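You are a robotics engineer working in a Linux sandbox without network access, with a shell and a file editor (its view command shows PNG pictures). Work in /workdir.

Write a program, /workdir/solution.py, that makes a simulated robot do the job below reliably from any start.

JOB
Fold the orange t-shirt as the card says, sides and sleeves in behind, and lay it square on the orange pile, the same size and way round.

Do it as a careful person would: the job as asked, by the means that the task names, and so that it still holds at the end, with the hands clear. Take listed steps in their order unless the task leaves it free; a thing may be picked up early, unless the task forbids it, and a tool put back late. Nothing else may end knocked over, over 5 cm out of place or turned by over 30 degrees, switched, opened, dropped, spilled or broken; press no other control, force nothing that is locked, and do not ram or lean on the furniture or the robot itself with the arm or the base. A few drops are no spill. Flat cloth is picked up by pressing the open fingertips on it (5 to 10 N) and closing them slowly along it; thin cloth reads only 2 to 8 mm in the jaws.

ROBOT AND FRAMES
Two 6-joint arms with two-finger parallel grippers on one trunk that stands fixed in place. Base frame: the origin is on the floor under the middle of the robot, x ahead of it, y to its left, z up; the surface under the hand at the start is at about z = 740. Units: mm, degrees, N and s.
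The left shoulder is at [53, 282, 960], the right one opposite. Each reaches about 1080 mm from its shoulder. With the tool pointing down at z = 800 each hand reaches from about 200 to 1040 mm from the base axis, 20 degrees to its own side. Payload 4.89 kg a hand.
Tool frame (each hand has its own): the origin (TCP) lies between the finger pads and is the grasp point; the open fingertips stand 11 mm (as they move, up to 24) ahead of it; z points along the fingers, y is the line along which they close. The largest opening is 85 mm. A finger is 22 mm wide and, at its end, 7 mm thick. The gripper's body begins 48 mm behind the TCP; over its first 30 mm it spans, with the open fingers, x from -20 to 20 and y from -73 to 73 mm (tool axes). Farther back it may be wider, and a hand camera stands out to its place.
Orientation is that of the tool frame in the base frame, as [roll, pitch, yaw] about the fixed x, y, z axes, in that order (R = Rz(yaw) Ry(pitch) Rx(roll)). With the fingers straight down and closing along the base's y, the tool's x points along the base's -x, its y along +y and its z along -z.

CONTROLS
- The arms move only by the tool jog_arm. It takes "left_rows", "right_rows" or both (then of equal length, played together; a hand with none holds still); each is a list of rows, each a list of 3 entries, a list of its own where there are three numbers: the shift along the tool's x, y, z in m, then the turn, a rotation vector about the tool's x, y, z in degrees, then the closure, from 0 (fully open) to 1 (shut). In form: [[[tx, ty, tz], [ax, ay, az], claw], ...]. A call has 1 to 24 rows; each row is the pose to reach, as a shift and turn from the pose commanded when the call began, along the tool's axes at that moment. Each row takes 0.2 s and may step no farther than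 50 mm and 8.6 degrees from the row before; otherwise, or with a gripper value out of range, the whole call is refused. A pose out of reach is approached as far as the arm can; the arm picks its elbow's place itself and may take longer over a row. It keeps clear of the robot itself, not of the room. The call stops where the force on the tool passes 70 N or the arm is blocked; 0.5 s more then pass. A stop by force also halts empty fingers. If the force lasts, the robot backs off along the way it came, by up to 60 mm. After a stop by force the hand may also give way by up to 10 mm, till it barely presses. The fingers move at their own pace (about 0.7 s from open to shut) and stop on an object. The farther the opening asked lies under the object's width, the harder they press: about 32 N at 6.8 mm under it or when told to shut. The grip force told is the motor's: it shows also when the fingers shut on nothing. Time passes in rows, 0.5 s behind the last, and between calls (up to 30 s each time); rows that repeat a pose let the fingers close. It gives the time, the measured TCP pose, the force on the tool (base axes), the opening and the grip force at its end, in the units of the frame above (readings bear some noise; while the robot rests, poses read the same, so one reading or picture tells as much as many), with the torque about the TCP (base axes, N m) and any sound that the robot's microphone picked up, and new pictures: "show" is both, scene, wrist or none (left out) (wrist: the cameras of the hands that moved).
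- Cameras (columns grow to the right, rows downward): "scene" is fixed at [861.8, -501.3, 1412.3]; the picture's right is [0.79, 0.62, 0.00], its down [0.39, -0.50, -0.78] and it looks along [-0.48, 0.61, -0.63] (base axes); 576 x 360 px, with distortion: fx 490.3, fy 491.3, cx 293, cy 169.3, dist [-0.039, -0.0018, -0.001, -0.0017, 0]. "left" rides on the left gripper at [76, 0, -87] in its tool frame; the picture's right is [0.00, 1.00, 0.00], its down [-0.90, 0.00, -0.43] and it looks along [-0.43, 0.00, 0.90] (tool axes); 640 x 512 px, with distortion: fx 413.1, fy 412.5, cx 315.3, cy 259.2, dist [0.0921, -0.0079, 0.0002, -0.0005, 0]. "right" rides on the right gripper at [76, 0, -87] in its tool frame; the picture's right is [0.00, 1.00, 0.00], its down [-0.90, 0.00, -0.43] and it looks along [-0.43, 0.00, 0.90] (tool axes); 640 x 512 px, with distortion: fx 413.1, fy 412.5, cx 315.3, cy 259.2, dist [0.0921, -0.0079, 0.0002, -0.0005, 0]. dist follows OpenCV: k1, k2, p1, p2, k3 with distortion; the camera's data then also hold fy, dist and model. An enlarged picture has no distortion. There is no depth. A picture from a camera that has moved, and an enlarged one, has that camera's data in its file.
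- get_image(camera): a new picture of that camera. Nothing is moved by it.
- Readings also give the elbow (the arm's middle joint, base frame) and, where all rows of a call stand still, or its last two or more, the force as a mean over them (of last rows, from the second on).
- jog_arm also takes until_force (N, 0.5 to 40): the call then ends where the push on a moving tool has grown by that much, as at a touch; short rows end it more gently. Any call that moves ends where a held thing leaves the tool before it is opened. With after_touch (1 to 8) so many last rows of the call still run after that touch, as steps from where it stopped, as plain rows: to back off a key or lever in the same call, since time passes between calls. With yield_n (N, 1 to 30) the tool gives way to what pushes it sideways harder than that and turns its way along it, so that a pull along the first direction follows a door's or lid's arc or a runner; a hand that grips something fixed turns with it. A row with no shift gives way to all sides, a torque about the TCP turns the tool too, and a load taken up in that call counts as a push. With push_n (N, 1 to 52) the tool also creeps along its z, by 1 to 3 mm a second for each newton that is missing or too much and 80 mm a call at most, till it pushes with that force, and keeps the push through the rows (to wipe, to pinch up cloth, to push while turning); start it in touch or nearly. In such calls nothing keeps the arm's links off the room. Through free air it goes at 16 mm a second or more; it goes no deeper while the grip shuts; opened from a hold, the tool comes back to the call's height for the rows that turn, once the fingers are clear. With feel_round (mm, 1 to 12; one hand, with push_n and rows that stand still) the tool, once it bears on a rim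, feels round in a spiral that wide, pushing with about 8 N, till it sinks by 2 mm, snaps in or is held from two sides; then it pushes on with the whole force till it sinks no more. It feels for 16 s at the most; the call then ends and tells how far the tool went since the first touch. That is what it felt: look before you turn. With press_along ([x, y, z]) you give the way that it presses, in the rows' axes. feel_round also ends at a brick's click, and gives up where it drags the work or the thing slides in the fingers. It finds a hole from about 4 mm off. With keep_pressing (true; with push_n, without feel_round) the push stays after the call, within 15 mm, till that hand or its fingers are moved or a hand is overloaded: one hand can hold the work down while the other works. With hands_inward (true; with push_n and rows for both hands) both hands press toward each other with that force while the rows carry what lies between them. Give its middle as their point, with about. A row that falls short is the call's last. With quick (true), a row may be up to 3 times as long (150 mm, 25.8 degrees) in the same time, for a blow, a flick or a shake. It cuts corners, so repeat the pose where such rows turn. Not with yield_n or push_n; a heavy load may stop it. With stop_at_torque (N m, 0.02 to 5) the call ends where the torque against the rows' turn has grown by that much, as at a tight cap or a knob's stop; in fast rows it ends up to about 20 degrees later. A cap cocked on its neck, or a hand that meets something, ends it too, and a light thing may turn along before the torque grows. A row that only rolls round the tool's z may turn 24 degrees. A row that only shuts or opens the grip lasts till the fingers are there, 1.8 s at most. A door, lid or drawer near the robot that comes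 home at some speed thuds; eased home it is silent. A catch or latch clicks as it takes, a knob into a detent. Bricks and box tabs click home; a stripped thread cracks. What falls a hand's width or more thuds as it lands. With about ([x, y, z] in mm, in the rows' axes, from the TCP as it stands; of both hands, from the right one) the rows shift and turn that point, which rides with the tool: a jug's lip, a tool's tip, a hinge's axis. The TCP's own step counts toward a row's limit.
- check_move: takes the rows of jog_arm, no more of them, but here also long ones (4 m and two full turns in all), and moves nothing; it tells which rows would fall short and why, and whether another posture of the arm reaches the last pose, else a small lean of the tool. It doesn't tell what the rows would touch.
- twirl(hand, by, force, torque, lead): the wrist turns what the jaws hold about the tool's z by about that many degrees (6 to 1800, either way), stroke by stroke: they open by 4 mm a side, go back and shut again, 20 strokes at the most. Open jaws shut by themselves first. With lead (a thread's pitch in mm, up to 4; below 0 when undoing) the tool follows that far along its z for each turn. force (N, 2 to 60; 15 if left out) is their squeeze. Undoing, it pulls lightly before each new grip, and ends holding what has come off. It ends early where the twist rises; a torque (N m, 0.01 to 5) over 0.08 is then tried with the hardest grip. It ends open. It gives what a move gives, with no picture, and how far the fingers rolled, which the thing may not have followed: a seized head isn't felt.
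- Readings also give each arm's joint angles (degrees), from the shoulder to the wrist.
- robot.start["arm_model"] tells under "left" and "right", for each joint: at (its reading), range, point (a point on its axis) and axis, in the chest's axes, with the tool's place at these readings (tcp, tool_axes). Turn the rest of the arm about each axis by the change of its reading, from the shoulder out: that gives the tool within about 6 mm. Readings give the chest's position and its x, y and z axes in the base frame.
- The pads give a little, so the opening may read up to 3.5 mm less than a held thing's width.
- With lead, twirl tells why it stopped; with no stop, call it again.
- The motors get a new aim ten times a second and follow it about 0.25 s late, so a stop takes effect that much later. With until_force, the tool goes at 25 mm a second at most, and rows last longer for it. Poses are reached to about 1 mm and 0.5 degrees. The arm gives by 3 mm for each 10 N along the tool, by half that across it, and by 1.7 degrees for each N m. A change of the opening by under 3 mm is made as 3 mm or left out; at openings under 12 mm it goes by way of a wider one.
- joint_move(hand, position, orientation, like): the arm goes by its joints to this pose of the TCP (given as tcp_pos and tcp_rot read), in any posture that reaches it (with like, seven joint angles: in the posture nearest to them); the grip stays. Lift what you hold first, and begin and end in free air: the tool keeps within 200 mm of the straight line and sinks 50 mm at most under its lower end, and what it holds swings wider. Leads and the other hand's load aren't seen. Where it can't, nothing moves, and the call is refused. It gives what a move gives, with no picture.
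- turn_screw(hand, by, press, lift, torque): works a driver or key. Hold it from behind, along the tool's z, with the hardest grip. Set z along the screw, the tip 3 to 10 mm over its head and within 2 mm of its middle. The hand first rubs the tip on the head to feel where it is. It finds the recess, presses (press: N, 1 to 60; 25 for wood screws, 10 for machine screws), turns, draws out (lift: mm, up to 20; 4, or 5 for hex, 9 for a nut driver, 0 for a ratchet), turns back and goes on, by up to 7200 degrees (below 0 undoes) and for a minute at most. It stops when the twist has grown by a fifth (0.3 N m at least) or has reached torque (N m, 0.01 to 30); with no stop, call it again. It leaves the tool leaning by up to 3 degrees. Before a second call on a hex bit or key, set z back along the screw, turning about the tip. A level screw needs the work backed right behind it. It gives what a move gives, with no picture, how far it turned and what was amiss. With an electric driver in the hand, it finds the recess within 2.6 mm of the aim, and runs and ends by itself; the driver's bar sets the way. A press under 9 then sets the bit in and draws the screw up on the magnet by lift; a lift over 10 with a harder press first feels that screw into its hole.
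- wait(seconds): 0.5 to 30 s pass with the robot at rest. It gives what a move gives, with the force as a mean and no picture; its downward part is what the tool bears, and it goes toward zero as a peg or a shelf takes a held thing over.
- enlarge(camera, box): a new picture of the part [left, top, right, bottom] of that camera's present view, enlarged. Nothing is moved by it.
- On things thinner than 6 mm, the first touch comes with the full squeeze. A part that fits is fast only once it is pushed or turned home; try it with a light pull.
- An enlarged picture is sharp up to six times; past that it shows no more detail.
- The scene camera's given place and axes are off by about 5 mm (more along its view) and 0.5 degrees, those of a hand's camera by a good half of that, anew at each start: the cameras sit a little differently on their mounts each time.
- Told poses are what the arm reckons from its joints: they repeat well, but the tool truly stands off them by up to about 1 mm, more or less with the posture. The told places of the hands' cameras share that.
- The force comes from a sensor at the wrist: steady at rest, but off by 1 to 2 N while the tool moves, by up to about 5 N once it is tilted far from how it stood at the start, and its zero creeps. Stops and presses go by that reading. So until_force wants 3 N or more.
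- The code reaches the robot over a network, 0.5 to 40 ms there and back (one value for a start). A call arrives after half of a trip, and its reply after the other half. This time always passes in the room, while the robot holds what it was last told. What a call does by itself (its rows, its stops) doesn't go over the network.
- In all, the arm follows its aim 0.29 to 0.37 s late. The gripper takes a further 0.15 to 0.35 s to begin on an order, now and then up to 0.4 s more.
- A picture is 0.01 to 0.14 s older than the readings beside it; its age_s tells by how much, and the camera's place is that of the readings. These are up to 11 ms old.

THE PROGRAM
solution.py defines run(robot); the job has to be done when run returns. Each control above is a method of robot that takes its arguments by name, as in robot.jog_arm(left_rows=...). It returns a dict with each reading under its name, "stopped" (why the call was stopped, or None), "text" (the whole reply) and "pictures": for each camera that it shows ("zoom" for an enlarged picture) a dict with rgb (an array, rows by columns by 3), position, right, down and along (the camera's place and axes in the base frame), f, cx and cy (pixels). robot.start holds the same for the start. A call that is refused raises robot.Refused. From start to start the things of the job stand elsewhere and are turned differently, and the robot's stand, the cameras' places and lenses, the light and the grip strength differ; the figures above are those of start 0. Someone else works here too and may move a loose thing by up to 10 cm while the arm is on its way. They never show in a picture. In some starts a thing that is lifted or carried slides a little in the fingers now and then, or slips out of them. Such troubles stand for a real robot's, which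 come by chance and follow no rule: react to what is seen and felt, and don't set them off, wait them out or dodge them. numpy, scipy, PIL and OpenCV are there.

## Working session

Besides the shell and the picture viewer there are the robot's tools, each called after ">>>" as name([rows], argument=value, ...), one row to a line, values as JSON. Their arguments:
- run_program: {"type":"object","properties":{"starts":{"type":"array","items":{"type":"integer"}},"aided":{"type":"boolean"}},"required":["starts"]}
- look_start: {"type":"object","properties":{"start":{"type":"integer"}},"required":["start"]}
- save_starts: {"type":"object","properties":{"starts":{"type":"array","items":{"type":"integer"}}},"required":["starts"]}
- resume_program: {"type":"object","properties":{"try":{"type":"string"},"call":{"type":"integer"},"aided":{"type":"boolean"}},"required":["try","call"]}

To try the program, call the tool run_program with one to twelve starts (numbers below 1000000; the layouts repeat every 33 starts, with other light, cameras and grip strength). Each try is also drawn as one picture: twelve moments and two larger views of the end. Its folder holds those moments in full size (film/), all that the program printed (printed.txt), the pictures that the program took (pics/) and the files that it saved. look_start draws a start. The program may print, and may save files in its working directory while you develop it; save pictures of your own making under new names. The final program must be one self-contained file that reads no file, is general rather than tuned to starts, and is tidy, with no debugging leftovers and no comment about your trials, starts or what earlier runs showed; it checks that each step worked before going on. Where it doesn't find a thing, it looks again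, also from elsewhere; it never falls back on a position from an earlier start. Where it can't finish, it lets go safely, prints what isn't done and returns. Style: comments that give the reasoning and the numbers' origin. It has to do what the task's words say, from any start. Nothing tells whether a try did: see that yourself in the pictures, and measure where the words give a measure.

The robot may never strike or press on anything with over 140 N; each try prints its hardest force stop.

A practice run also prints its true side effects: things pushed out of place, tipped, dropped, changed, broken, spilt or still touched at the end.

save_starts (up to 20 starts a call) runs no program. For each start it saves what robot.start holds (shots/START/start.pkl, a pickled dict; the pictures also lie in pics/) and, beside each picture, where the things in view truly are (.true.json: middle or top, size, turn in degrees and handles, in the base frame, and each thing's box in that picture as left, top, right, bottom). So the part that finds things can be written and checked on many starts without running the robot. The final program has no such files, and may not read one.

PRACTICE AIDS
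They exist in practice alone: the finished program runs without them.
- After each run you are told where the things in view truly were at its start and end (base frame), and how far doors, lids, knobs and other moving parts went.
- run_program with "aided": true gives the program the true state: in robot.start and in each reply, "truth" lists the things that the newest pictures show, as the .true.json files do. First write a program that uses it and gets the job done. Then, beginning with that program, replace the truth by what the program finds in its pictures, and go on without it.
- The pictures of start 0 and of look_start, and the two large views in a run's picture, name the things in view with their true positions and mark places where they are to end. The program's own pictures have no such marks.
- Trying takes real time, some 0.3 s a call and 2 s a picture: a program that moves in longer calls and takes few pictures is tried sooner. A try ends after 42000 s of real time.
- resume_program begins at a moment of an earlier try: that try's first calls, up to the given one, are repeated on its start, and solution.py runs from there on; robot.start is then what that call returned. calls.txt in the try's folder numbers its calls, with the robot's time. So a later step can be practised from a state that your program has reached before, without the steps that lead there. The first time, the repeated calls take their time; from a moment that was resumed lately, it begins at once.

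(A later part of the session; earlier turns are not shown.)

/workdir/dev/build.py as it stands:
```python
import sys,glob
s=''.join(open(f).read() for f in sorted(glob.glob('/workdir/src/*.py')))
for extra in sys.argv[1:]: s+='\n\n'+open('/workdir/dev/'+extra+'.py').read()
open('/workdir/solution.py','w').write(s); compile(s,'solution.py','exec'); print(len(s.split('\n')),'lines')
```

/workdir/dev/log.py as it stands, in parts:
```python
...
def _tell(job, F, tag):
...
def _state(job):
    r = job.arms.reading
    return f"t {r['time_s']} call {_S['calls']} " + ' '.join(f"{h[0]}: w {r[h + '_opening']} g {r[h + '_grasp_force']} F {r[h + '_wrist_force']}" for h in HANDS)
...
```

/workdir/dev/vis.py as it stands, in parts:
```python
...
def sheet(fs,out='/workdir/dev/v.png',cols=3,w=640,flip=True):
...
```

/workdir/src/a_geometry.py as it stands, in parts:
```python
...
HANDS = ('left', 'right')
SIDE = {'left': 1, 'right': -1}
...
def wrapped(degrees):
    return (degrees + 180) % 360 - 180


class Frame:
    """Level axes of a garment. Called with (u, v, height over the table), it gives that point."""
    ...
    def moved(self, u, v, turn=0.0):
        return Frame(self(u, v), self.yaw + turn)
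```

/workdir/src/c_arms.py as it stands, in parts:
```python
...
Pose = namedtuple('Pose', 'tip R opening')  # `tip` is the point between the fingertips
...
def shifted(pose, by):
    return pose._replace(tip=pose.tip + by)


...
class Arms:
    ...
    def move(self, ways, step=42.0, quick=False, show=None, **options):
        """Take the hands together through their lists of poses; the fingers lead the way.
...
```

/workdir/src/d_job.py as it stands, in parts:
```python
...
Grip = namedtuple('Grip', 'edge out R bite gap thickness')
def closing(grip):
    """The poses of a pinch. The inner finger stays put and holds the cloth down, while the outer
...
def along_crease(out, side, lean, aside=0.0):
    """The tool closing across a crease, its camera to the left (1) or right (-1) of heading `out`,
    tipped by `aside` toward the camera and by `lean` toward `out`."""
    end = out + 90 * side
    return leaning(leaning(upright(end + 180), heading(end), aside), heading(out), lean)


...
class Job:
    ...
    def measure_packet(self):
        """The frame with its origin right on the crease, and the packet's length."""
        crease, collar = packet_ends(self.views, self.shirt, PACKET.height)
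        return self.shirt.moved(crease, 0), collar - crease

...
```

View /workdir/dev/v.png

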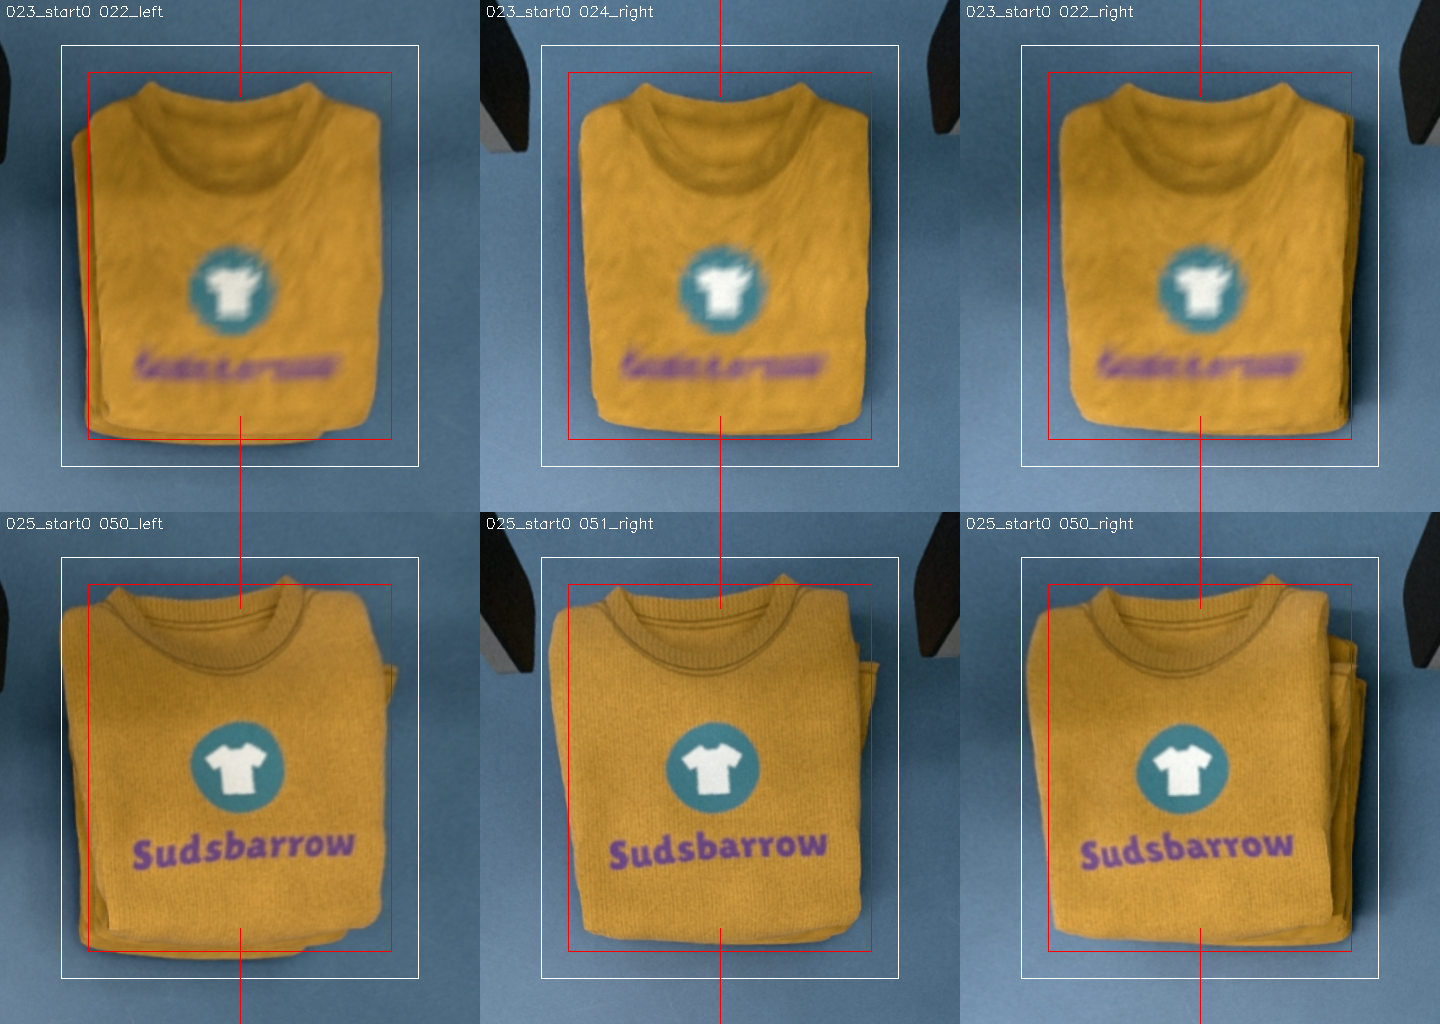

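```bash
cd /workdir && cat > dev/exp.py <<'E'
def _lay(self):
    packet, length = self.measure_packet()
    out, bite, spread, aside = packet.yaw + 180, E['bite'], E['spread'], dict(zip(HANDS, E['aside']))
    def held(frame, hand, u, height, lean):
        return Pose(frame(u, SIDE[hand] * spread, height), along_crease(frame.yaw, SIDE[hand], lean, aside[hand]), 0)
    here = Frame(packet(), wrapped(out))
    grips = {hand: Grip(here(0, SIDE[hand] * spread), here.U, along_crease(out, SIDE[hand], E['lean'], aside[hand]), bite, E['gap'], 6.0) for hand in HANDS}
    poses = {hand: closing(grip) for hand, grip in grips.items()}
    self.arms.move({hand: [shifted(poses[hand][0], h * Z) for h in (90, 35)] for hand in grips})
    self.arms.move({hand: [shifted(poses[hand][0], 12 * Z), poses[hand][0]] for hand in grips}, step=25.0, show='wrist'); _tell(self, here, 'down')
    self.arms.move({hand: poses[hand][:1] * 3 + poses[hand] for hand in grips}, push_n=E['push'], show='wrist'); print(_state(self)); _tell(self, here, 'pinched')
    lift = ((-bite, 40, E['lean']), (-60, 130, 10), (-120, 200, 0), (-150, 290, 0), (-150, 290, 0), (-150, 290, 0))
    self.arms.move({hand: [held(here, hand, *point) for point in lift] for hand in HANDS}, step=35.0, show='both'); print(_state(self)); _tell(self, here.moved(-150, 0), 'hang')
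    self.laid = True
    raise SystemExit
Job.lay_on_pile = _lay
_run2 = run
def run(robot):
    try: _run2(robot)
    except SystemExit: pass
E
cat > dev/r.py <<'E'
RESUME = dict(pile=(673.1,-405.1,-2), nearest=401, stage=3, shirt=(739.5,-0.8,180.3), call=26)
E = dict(bite=28, spread=68, aside=(15, 5), lean=20, gap=22, push=7)
E
python3 dev/build.py log r resume exp
```

```text
846 lines
```

>>> resume_program(try="025_start0", call=26, aided=true)

```text
start 0: the program ran to its end; ended at 85 s after 4 calls; force stops 0; side effects: promo tee is still touched; picture: runs/026_start0/film.png
truly, at the start (base frame, mm): orange t-shirt middle [658.0, 19.0, 742.0], its own corners (two of the hem, then the upper outer ends) [[400.0, -103.0, 742.0], [461.0, 225.0, 742.0], [817.0, 246.0, 743.0], [725.0, -250.0, 743.0]], the middle of its top edge [857.0, -18.0, 742.0], 100% lying open; folded orange t-shirt middle [675.0, -403.0, 792.0], turned -92.0 degrees; folded orange t-shirt middle [681.0, -399.0, 771.0], turned -91.0 degrees; folded orange t-shirt middle [675.0, -407.0, 750.0], turned -94.0 degrees
truly, at the end (base frame, mm): orange t-shirt middle [587.0, -1.0, 942.0], its own corners (two of the hem, then the upper outer ends) [[574.0, 43.0, 831.0], [570.0, -45.0, 835.0], [595.0, 57.0, 916.0], [584.0, -63.0, 906.0]], the middle of its top edge [601.0, -1.0, 825.0], 8% lying open; folded orange t-shirt middle [675.0, -403.0, 792.0], turned -92.0 degrees; folded orange t-shirt middle [681.0, -399.0, 771.0], turned -91.0 degrees
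      mismatch 0.00 refit 
SEEN folded packet [739.7  -0.8] 180.3 t 73.8 call 26 edges  [1,0,0,0,0] [1,0,1,0,-1] [0,0,4,2,0]
      seen truth own [[218, -29, 4], [214, 26, 6], [111, -59, 12], [119, 65, 11]] neck [210, 0, 2] corners [[9, 80, 14], [6, -80, 20], [208, -82, 5], [210, 78, 19]] top 37.0
   packet [ 7.405e+02 -7.000e-01] 180.3 length 220.2
      packet truth own [[218, -29, 4], [215, 26, 6], [112, -59, 12], [120, 65, 11]] neck [210, 0, 2] corners [[10, 80, 14], [7, -80, 20], [209, -82, 5], [211, 78, 19]] top 37.0
      down truth own [[-218, 29, 4], [-215, -26, 6], [-112, 59, 12], [-120, -65, 11]] neck [-210, 0, 2] corners [[-10, -80, 2], [-6, 81, 14], [-209, 82, 5], [-211, -78, 19]] top 36.0
t 82.4 call 29 l: w 6.3 g 22.6 F [2.3, -2.0, 7.7] r: w 5.7 g 19.4 F [0.0, 1.0, 8.4]
      pinched truth own [[-217, 31, 4], [-214, -26, 6], [-111, 58, 12], [-119, -65, 11]] neck [-209, 1, 2] corners [[-24, -84, 13], [-23, 86, 14], [-211, 80, 24], [-211, -77, 20]] top 35.0
t 85.5 call 30 l: w 6.1 g 21.1 F [-0.5, -0.3, 0.5] r: w 4.8 g 31.7 F [0.5, 0.3, -0.1]
      hang truth own [[-16, 45, 91], [-21, -43, 95], [5, 58, 176], [-7, -62, 166]] neck [11, 0, 85] corners [[11, 82, 220], [-44, 80, 104], [-60, -66, 114], [10, -84, 143]] top 308.0
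```

```bash
cd /workdir; sed -i 's/^E = .*/E = dict(bite=36, spread=68, aside=(10, 10), lean=12, gap=16, push=9)/' dev/r.py; python3 dev/build.py log r resume exp
```

```text
846 lines
```

>>> resume_program(try="025_start0", call=26, aided=true)

```text
start 0: the program ran to its end; ended at 86 s after 4 calls; force stops 0; side effects: promo tee is still touched; picture: runs/027_start0/film.png
truly, at the start (base frame, mm): orange t-shirt middle [658.0, 19.0, 742.0], its own corners (two of the hem, then the upper outer ends) [[400.0, -103.0, 742.0], [461.0, 225.0, 742.0], [817.0, 246.0, 743.0], [725.0, -250.0, 743.0]], the middle of its top edge [857.0, -18.0, 742.0], 100% lying open; folded orange t-shirt middle [675.0, -403.0, 792.0], turned -92.0 degrees; folded orange t-shirt middle [681.0, -399.0, 771.0], turned -91.0 degrees; folded orange t-shirt middle [675.0, -407.0, 750.0], turned -94.0 degrees
truly, at the end (base frame, mm): orange t-shirt middle [585.0, -1.0, 947.0], its own corners (two of the hem, then the upper outer ends) [[570.0, 42.0, 837.0], [571.0, -48.0, 841.0], [590.0, 57.0, 921.0], [581.0, -67.0, 916.0]], the middle of its top edge [596.0, 0.0, 830.0], 8% lying open; folded orange t-shirt middle [675.0, -403.0, 792.0], turned -92.0 degrees; folded orange t-shirt middle [681.0, -399.0, 771.0], turned -91.0 degrees
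      mismatch 0.00 refit 
SEEN folded packet [ 7.397e+02 -6.000e-01] 180.3 t 73.8 call 26 edges  [0,0,0,0,0] [1,0,0,0,-1] [0,0,4,2,0]
      seen truth own [[218, -29, 4], [214, 26, 6], [111, -59, 12], [119, 65, 11]] neck [210, 0, 2] corners [[9, 80, 14], [6, -80, 20], [208, -82, 5], [210, 78, 19]] top 37.0
   packet [ 7.405e+02 -6.000e-01] 180.3 length 220.0
      packet truth own [[218, -29, 4], [215, 26, 6], [112, -59, 12], [120, 65, 11]] neck [210, 0, 2] corners [[10, 80, 14], [7, -80, 20], [209, -82, 5], [211, 78, 19]] top 37.0
      down truth own [[-218, 30, 4], [-215, -26, 6], [-112, 59, 12], [-120, -65, 11]] neck [-210, 0, 2] corners [[-10, -80, 2], [-9, 82, 14], [-209, 82, 5], [-212, -78, 19]] top 36.0
t 82.4 call 29 l: w 8.0 g 21.1 F [2.7, -0.1, 9.4] r: w 6.3 g 24.5 F [2.5, 1.0, 7.7]
      pinched truth own [[-216, 31, 4], [-213, -27, 6], [-110, 58, 12], [-118, -66, 11]] neck [-209, 1, 2] corners [[-29, -82, 15], [-30, 89, 1], [-211, 79, 23], [-210, -78, 20]] top 34.0
t 85.7 call 30 l: w 6.7 g 17.4 F [-0.5, -0.4, 0.4] r: w 6.3 g 24.8 F [0.6, 0.4, -0.7]
      hang truth own [[-20, 44, 97], [-20, -46, 101], [0, 58, 181], [-10, -65, 176]] neck [6, 1, 90] corners [[10, 80, 247], [-45, 84, 111], [-59, -77, 118], [3, -83, 149]] top 310.0
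```

```bash
cd /workdir; python3 - <<'E'
import sys,glob; sys.path.insert(0,'dev')
from vis import *
fs=[]
for r in ('026','027'):
    f=sorted(glob.glob(f'runs/{r}*/pics/*.png')); print([os.path.basename(x) for x in f]); fs+=f[-7:]+f[-1:]
sheet(fs,cols=4,w=400)
E
```

```text
['039_left.png', '039_right.png', '042_left.png', '042_right.png', '043_left.png', '043_right.png', '045_left.png', '045_right.png', '045_scene.png']
['040_left.png', '040_right.png', '043_left.png', '043_right.png', '044_left.png', '044_right.png', '046_left.png', '046_right.png', '046_scene.png']
```

View /workdir/dev/v.png

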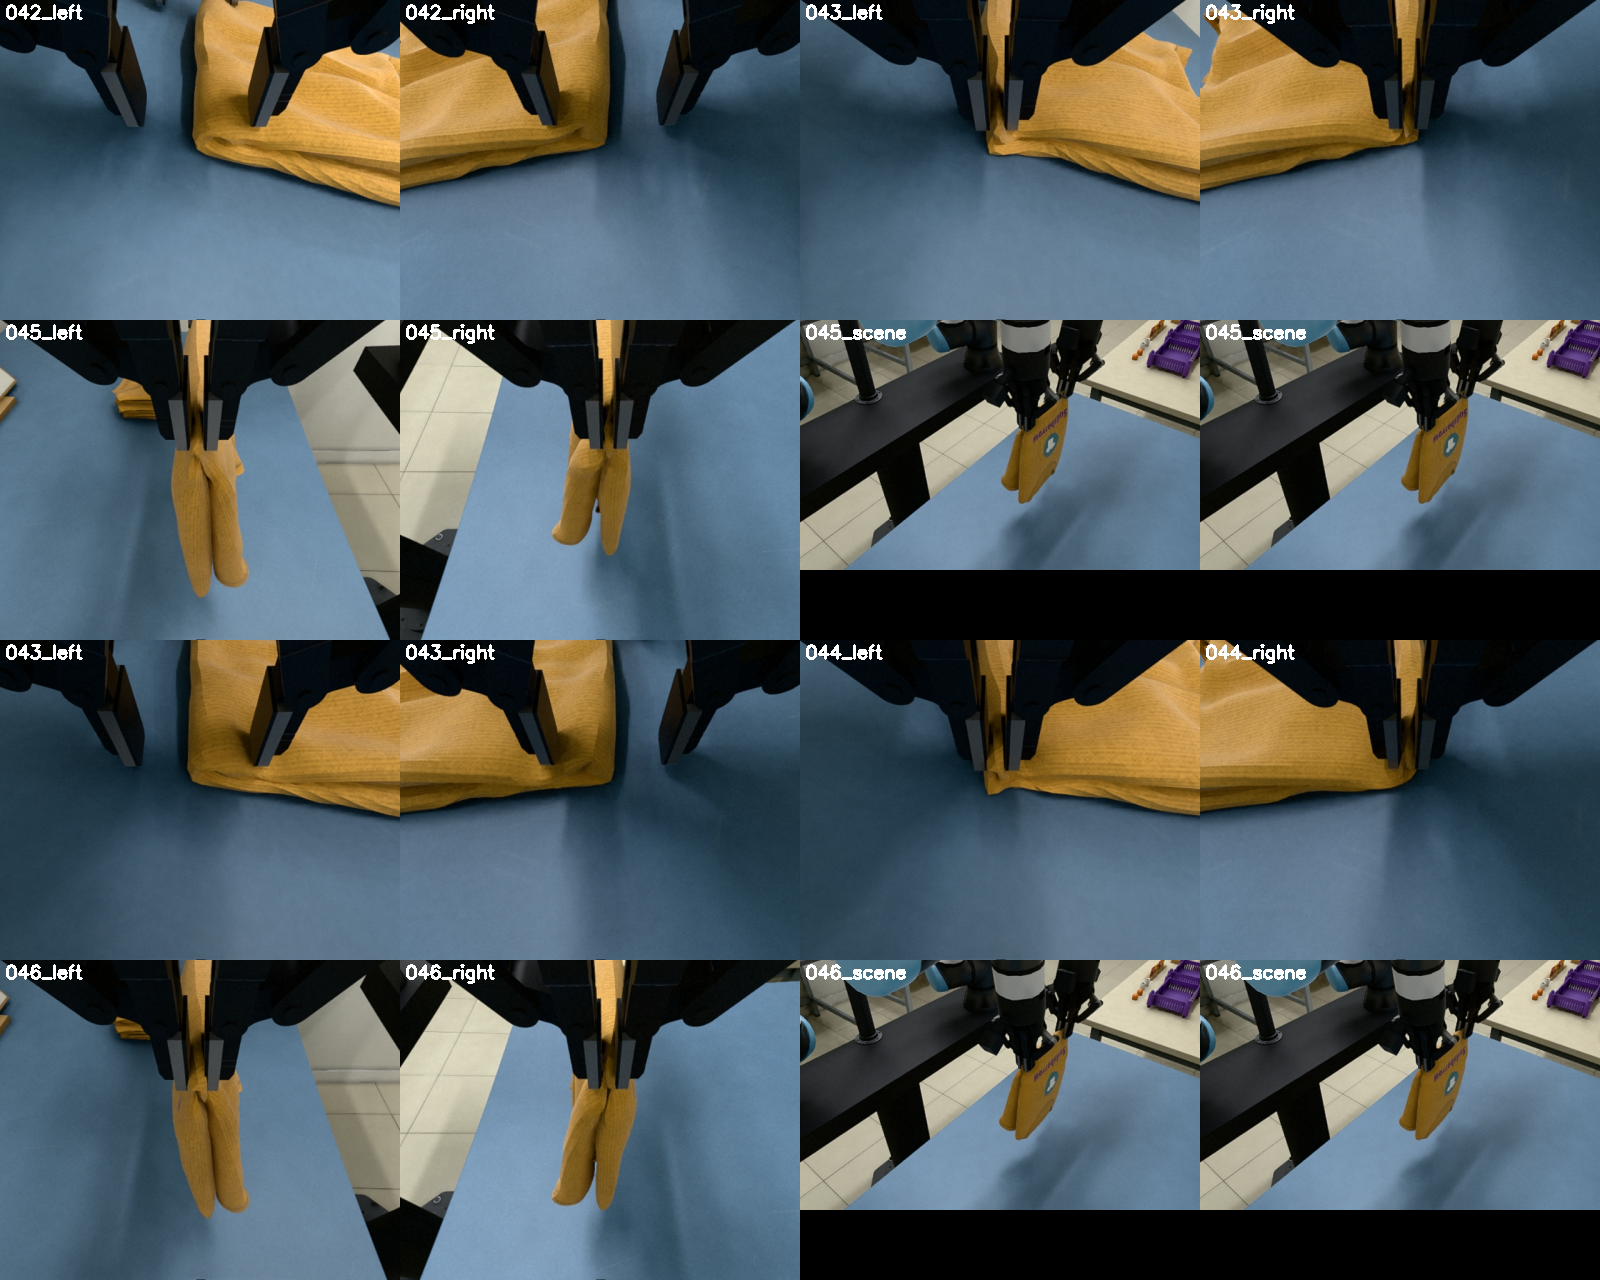

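```bash
cd /workdir && cat src/a_geometry.py src/b_seeing.py
```

```text
"""Fold a t-shirt that lies face down, and lay it collar up on its pile.

1. Both hands fold the left side in, then the right side, each with its sleeve.
2. Both hands fold the hem up to the shoulders. The packet now lies face down.
3. One hand slides the packet half a turn round on the table. Turning it over end over end
   (step 4) reverses it, and two hands that hold it cannot change places.
4. Both hands lift it by the corners of its fold (from one hand it would hang in pleats) and
   draw it across the pile from the far edge to the near one, which leaves it face up.

Units are mm, degrees and N. Places on a garment are (u, v): u runs toward the collar, v to
the left of that.
"""
from collections import namedtuple

import cv2
import numpy as np
from scipy.spatial.transform import Rotation

HANDS = ('left', 'right')
SIDE = {'left': 1, 'right': -1}
X, Y, Z = np.eye(3)
TABLE = 740.0


class Trouble(Exception):
    """A step did not go as planned."""


# ---------------------------------------------------------------------------------- geometry

def unit(v):
    return v / np.linalg.norm(v)


def heading(degrees):
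    return np.array([np.cos(np.radians(degrees)), np.sin(np.radians(degrees)), 0.0])


def bearing(v):
    return np.degrees(np.arctan2(v[1], v[0]))


def wrapped(degrees):
    return (degrees + 180) % 360 - 180


class Frame:
    """Level axes of a garment. Called with (u, v, height over the table), it gives that point."""

    def __init__(self, origin, yaw):
        self.origin = np.array([origin[0], origin[1], TABLE])
        self.yaw = yaw
        self.U, self.V = heading(yaw), heading(yaw + 90)

    def __call__(self, u=0.0, v=0.0, height=0.0):
        u, v, height = (np.asarray(a, float)[..., None] for a in (u, v, height))
        return self.origin + u * self.U + v * self.V + height * Z

    def local(self, point):
        return (point - self.origin) @ self.U, (point - self.origin) @ self.V

    def moved(self, u, v, turn=0.0):
        return Frame(self(u, v), self.yaw + turn)


# ------------------------------------------------------------------------------------ seeing

# Half the outline of the open shirt as the hand cameras measure it, from the middle of the hem:
# hem corner, armpit, both ends of the cuff, shoulder seam, foot and point of the collar, nape.
HALF_SHIRT = [(0, 166.5), (262, 167), (248, 205), (338, 261), (408, 140), (433, 68), (448, 54), (433, 25)]
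HALF_WIDTH = 86.0     # of the folded strip; the creases' loops spread by 7 mm each under the top half
CREASE = 218.0        # the cross fold: the hem then ends at the shoulders
PILE_SIZE = (229.0, 189.0)
PILE_HEIGHT = 62.0    # three pieces of 21 mm
LOGO_TO_MIDDLE = 22.0  # the print on a folded piece: a round logo this far below the middle,
LOGO_TO_WORD = 49.0    # and a purple word, 130 mm long, this much lower still


def outline(left_folded=False, right_folded=False):
    """Corners of the shirt, clockwise from above, with the given sides folded in."""
    shoulder = np.interp(HALF_WIDTH, *np.array(HALF_SHIRT[5:3:-1]).T[::-1])
    narrow = [(0, HALF_WIDTH), (shoulder, HALF_WIDTH)] + HALF_SHIRT[5:]
    left, right = (narrow if folded else HALF_SHIRT for folded in (left_folded, right_folded))
    return np.array(left + [(u, -v) for u, v in right[::-1]], float)


def packet_outline():
    """Corners of the strip with its hem folded up, from the middle of that crease."""
    return np.maximum(outline(True, True) - (CREASE + 6, 0), (0, -np.inf))  # the loop takes 6 mm


def middle_of(corners):
    return (corners.min(0) + corners.max(0)) / 2


class View:
    """One picture, sorted into orange cloth (1), blue table (-1) and anything else (0)."""

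    def __init__(self, picture):
        self.camera = picture
        r, g, b = np.moveaxis(cv2.GaussianBlur(picture['rgb'].astype(np.float32), (0, 0), 0.7), 2, 0)
        # Red against blue does not change with the light: about 0.6 on the cloth and -0.15 on the
        # table. The black fingers mirror both colours, but dimly.
        warmth = (r - b) / (r + b + 1)
        self.kind = (((warmth > 0.27) & (r > 75)) * 1.0 - ((warmth < 0) & (b > 45))).astype(np.float32)
        self.purple = ((r > 1.15 * g) & (b > 0.95 * g) & (r > 60)).astype(np.float32)

    def at(self, points, image=None):
        """What the picture shows at a grid of points in the room (0 outside it)."""
        cam = self.camera
        ray = points - np.asarray(cam['position'])
        depth = np.maximum(ray @ np.asarray(cam['along']), 1.0)
        x, y = (ray @ np.asarray(cam[axis]) / depth for axis in ('right', 'down'))
        r2 = np.minimum(x * x + y * y, 2.0)
        k1, k2, p1, p2, k3 = cam['dist']
        gain = 1 + r2 * (k1 + r2 * (k2 + r2 * k3))
        col = cam['cx'] + cam['f'] * (x * gain + 2 * p1 * x * y + p2 * (r2 + 2 * x * x))
        row = cam['cy'] + cam['fy'] * (y * gain + 2 * p2 * x * y + p1 * (r2 + 2 * y * y))
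        col, row = (np.clip(a, -9, 9999).astype(np.float32) for a in (col, row))
        return cv2.remap(self.kind if image is None else image, col, row, cv2.INTER_NEAREST)


def grid(frame, u_range, v_range, step, height):
    u, v = np.meshgrid(np.arange(*u_range, step), np.arange(*v_range, step), indexing='ij')
    return u, v, frame(u, v, height)


def border(corners, spacing=6.0):
    """Points along an outline, clear of its corners, and their outward normals."""
    points, normals = [], []
    for a, b in zip(corners, np.roll(corners, -1, 0)):
        length = np.linalg.norm(b - a)
        along = (b - a) / length
        for s in np.arange(5.0, length - 4.0, spacing):
            points.append(a + s * along)
            normals.append((-along[1], along[0]))
    return np.array(points), np.array(normals)


def edge_offsets(views, frame, points, normals, height, span):
    """How far outside each point the nearest edge of cloth against table lies; nan if none shows."""
    s = np.arange(-span - 4, span + 7.0, 0.5)
    rays = points[:, None] + s[:, None] * normals[:, None]
    total, count = np.zeros(len(points)), np.zeros(len(points))
    for view in views:
        kind = view.at(frame(rays[..., 0], rays[..., 1], height))
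        # 4 mm of cloth, then no more cloth, and table within the next 6 mm (the edge is blurred).
        run = np.lib.stride_tricks.sliding_window_view(kind, 20, axis=1)
        edge = (run[..., :8] > 0).all(2) & (run[..., 8:] <= 0).all(2) & (run[..., 8:] < 0).any(2)
        where = np.where(edge, s[7:-12] + 0.25, np.inf)
        nearest = where[np.arange(len(where)), np.abs(where).argmin(1)]
        seen = np.isfinite(nearest)
        total += np.where(seen, nearest, 0)
        count += seen
    return np.where(count > 0, total / np.maximum(count, 1), np.nan)


def fit(views, frame, corners, height):
    """Shift and turn the frame until the outline lies on the edges in the pictures."""
    points, normals = border(corners)
    lever = points[:, 0] * normals[:, 1] - points[:, 1] * normals[:, 0]
    for span in (30, 20, 12, 12):
        offsets = edge_offsets(views, frame, points, normals, height, span)
        seen = np.isfinite(offsets)
        if seen.sum() < 20:
            break
        rows, offsets = np.c_[normals, np.radians(lever)][seen], offsets[seen]
        step = np.zeros(3)
        for scale in (span, 6.0, 3.0, 2.0):  # edges that disagree with the rest count less and less
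            weight = 1 / (1 + ((offsets - rows @ step) / scale) ** 2)
            step = np.linalg.solve(rows.T * weight @ rows + 0.01 * np.eye(3), rows.T * weight @ offsets)
        frame = frame.moved(*step)
    return frame


def mismatch(views, frame, corners, height, slack=9.0):
    """Share of the outline in view that has table `slack` mm inside it or cloth that far outside."""
    points, normals = border(corners)
    rays = points[:, None] + np.array([-slack, slack, slack])[:, None] * normals[:, None]
    wrong = seen = 0
    for view in views:
        # A thick edge hides some table beyond it, so the outside is tried at the cloth's top too.
        inside, low, high = view.at(frame(rays[..., 0], rays[..., 1], np.array([0, 0, 3 * height]))).T
        wrong += ((inside < 0) | ((low > 0) & (high > 0))).sum()
        seen += ((inside != 0) | (low != 0)).sum()
    return wrong / seen if seen >= 10 else 1.0


def search(views, corners, yaws, without=None):
    """The frame in which the outline covers most cloth and has most table round it.

    All of the table within the arms' reach is searched, but for the pile (`without`).
    """
    step = 5.0
    x, y, points = grid(Frame((0, 0), 0), (-100, 1350), (-1000, 900), step, 4.0)
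    kind = np.clip(sum(view.at(points) for view in views), -1, 1)
    if without is not None:
        u, v = without.local(points)
        kind[(abs(u) < PILE_SIZE[0] / 2 + 10) & (abs(v) < PILE_SIZE[1] / 2 + 10)] = -1
    middle = middle_of(corners)
    radius = int(np.linalg.norm(corners - middle, axis=1).max() / step) + 7
    best = (-np.inf, None)
    for yaw in yaws:
        shape = np.zeros((2 * radius + 1,) * 2, np.uint8)
        turned = Frame((0, 0), yaw)(*(corners - middle).T)
        cv2.fillPoly(shape, [np.round(turned[:, 1::-1] / step + radius).astype(np.int32)], 1)
        template = (2.0 * shape - cv2.dilate(shape, np.ones((11, 11), np.uint8))).astype(np.float32)
        score = cv2.matchTemplate(kind, template, cv2.TM_CCORR)
        i, j = np.unravel_index(score.argmax(), score.shape)
        if score[i, j] > best[0]:
            place = (x[i + radius, j + radius], y[i + radius, j + radius])
            best = (score[i, j], Frame(place, yaw).moved(*-middle))
    return best[1]


def packet_ends(views, frame, height):
    """How far along its frame the packet's crease and the points of its collar lie."""
    collar = packet_outline()[:, 0].max()
    ends = []
    for u, way, across, share in ((0.0, -1, np.arange(-72, 73, 6.0), 50), (collar - 8, 1, np.arange(-72, 73, 2.0), 90)):
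        points = np.c_[np.full_like(across, u), across]
        offsets = edge_offsets(views, frame, points, np.tile((way, 0.0), (len(points), 1)), height, 25)
        ends.append(u + way * (np.nanpercentile(offsets, share) if np.isfinite(offsets).any() else 0))
    return ends


def find_print(view, height):
    """Find a folded piece that lies face up at this height, by its print.

    Gives its frame (origin in the middle) and whether the whole print showed, or (None, False).
    """
    x, y, points = grid(Frame((0, 0), 0), (150, 1150), (-900, 600), 1.5, height)
    cloth = view.at(points) > 0
    near_cloth = cv2.blur(cloth.astype(np.float32), (41, 41)) > 0.35
    purple = (view.at(points, view.purple) > 0) & near_cloth
    count, words = cv2.connectedComponents(cv2.dilate(purple.astype(np.uint8), np.ones((11, 11), np.uint8)))
    rough = None
    for word in sorted((purple & (words == k) for k in range(1, count)), key=np.sum, reverse=True)[:3]:
        if word.sum() < 60:
            break
        ink = np.c_[x[word], y[word]]
        spread, axes = np.linalg.eigh(np.cov(ink.T))
        length = np.sqrt(12 * spread[1])
        for turn in (90, -90):
            frame = Frame(ink.mean(0), wrapped(bearing(axes[:, 1]) + turn))
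            u, v, patch = grid(frame, (14, 100), (-50, 51), 1.0, height)
            plain = view.at(patch) > 0
            radius = np.hypot(u - LOGO_TO_WORD, v)
            # The logo is a hole in the orange, 53 mm across, with cloth all round it.
            if 105 < length < 150 and plain[radius < 18].mean() < 0.1 and plain[(radius > 37) & (radius < 47)].mean() > 0.9:
                logo = ~plain & (radius < 37)
                return frame.moved(u[logo].mean() + LOGO_TO_MIDDLE, v[logo].mean()), True
        rough = rough or Frame(ink.mean(0), 0.0).moved(LOGO_TO_WORD + LOGO_TO_MIDDLE, 0)
    return rough, False


def find_pile(views):
    """The pile's frame, as the mean over the views that show its whole print, and whether any does."""
    found = [find_print(view, PILE_HEIGHT - 2) for view in views]
    sure = [frame for frame, whole in found if whole]
    if not sure:
        return next((frame for frame, _ in found if frame), None), False
    return Frame(np.mean([frame.origin for frame in sure], 0), bearing(sum(frame.U for frame in sure))), True
```

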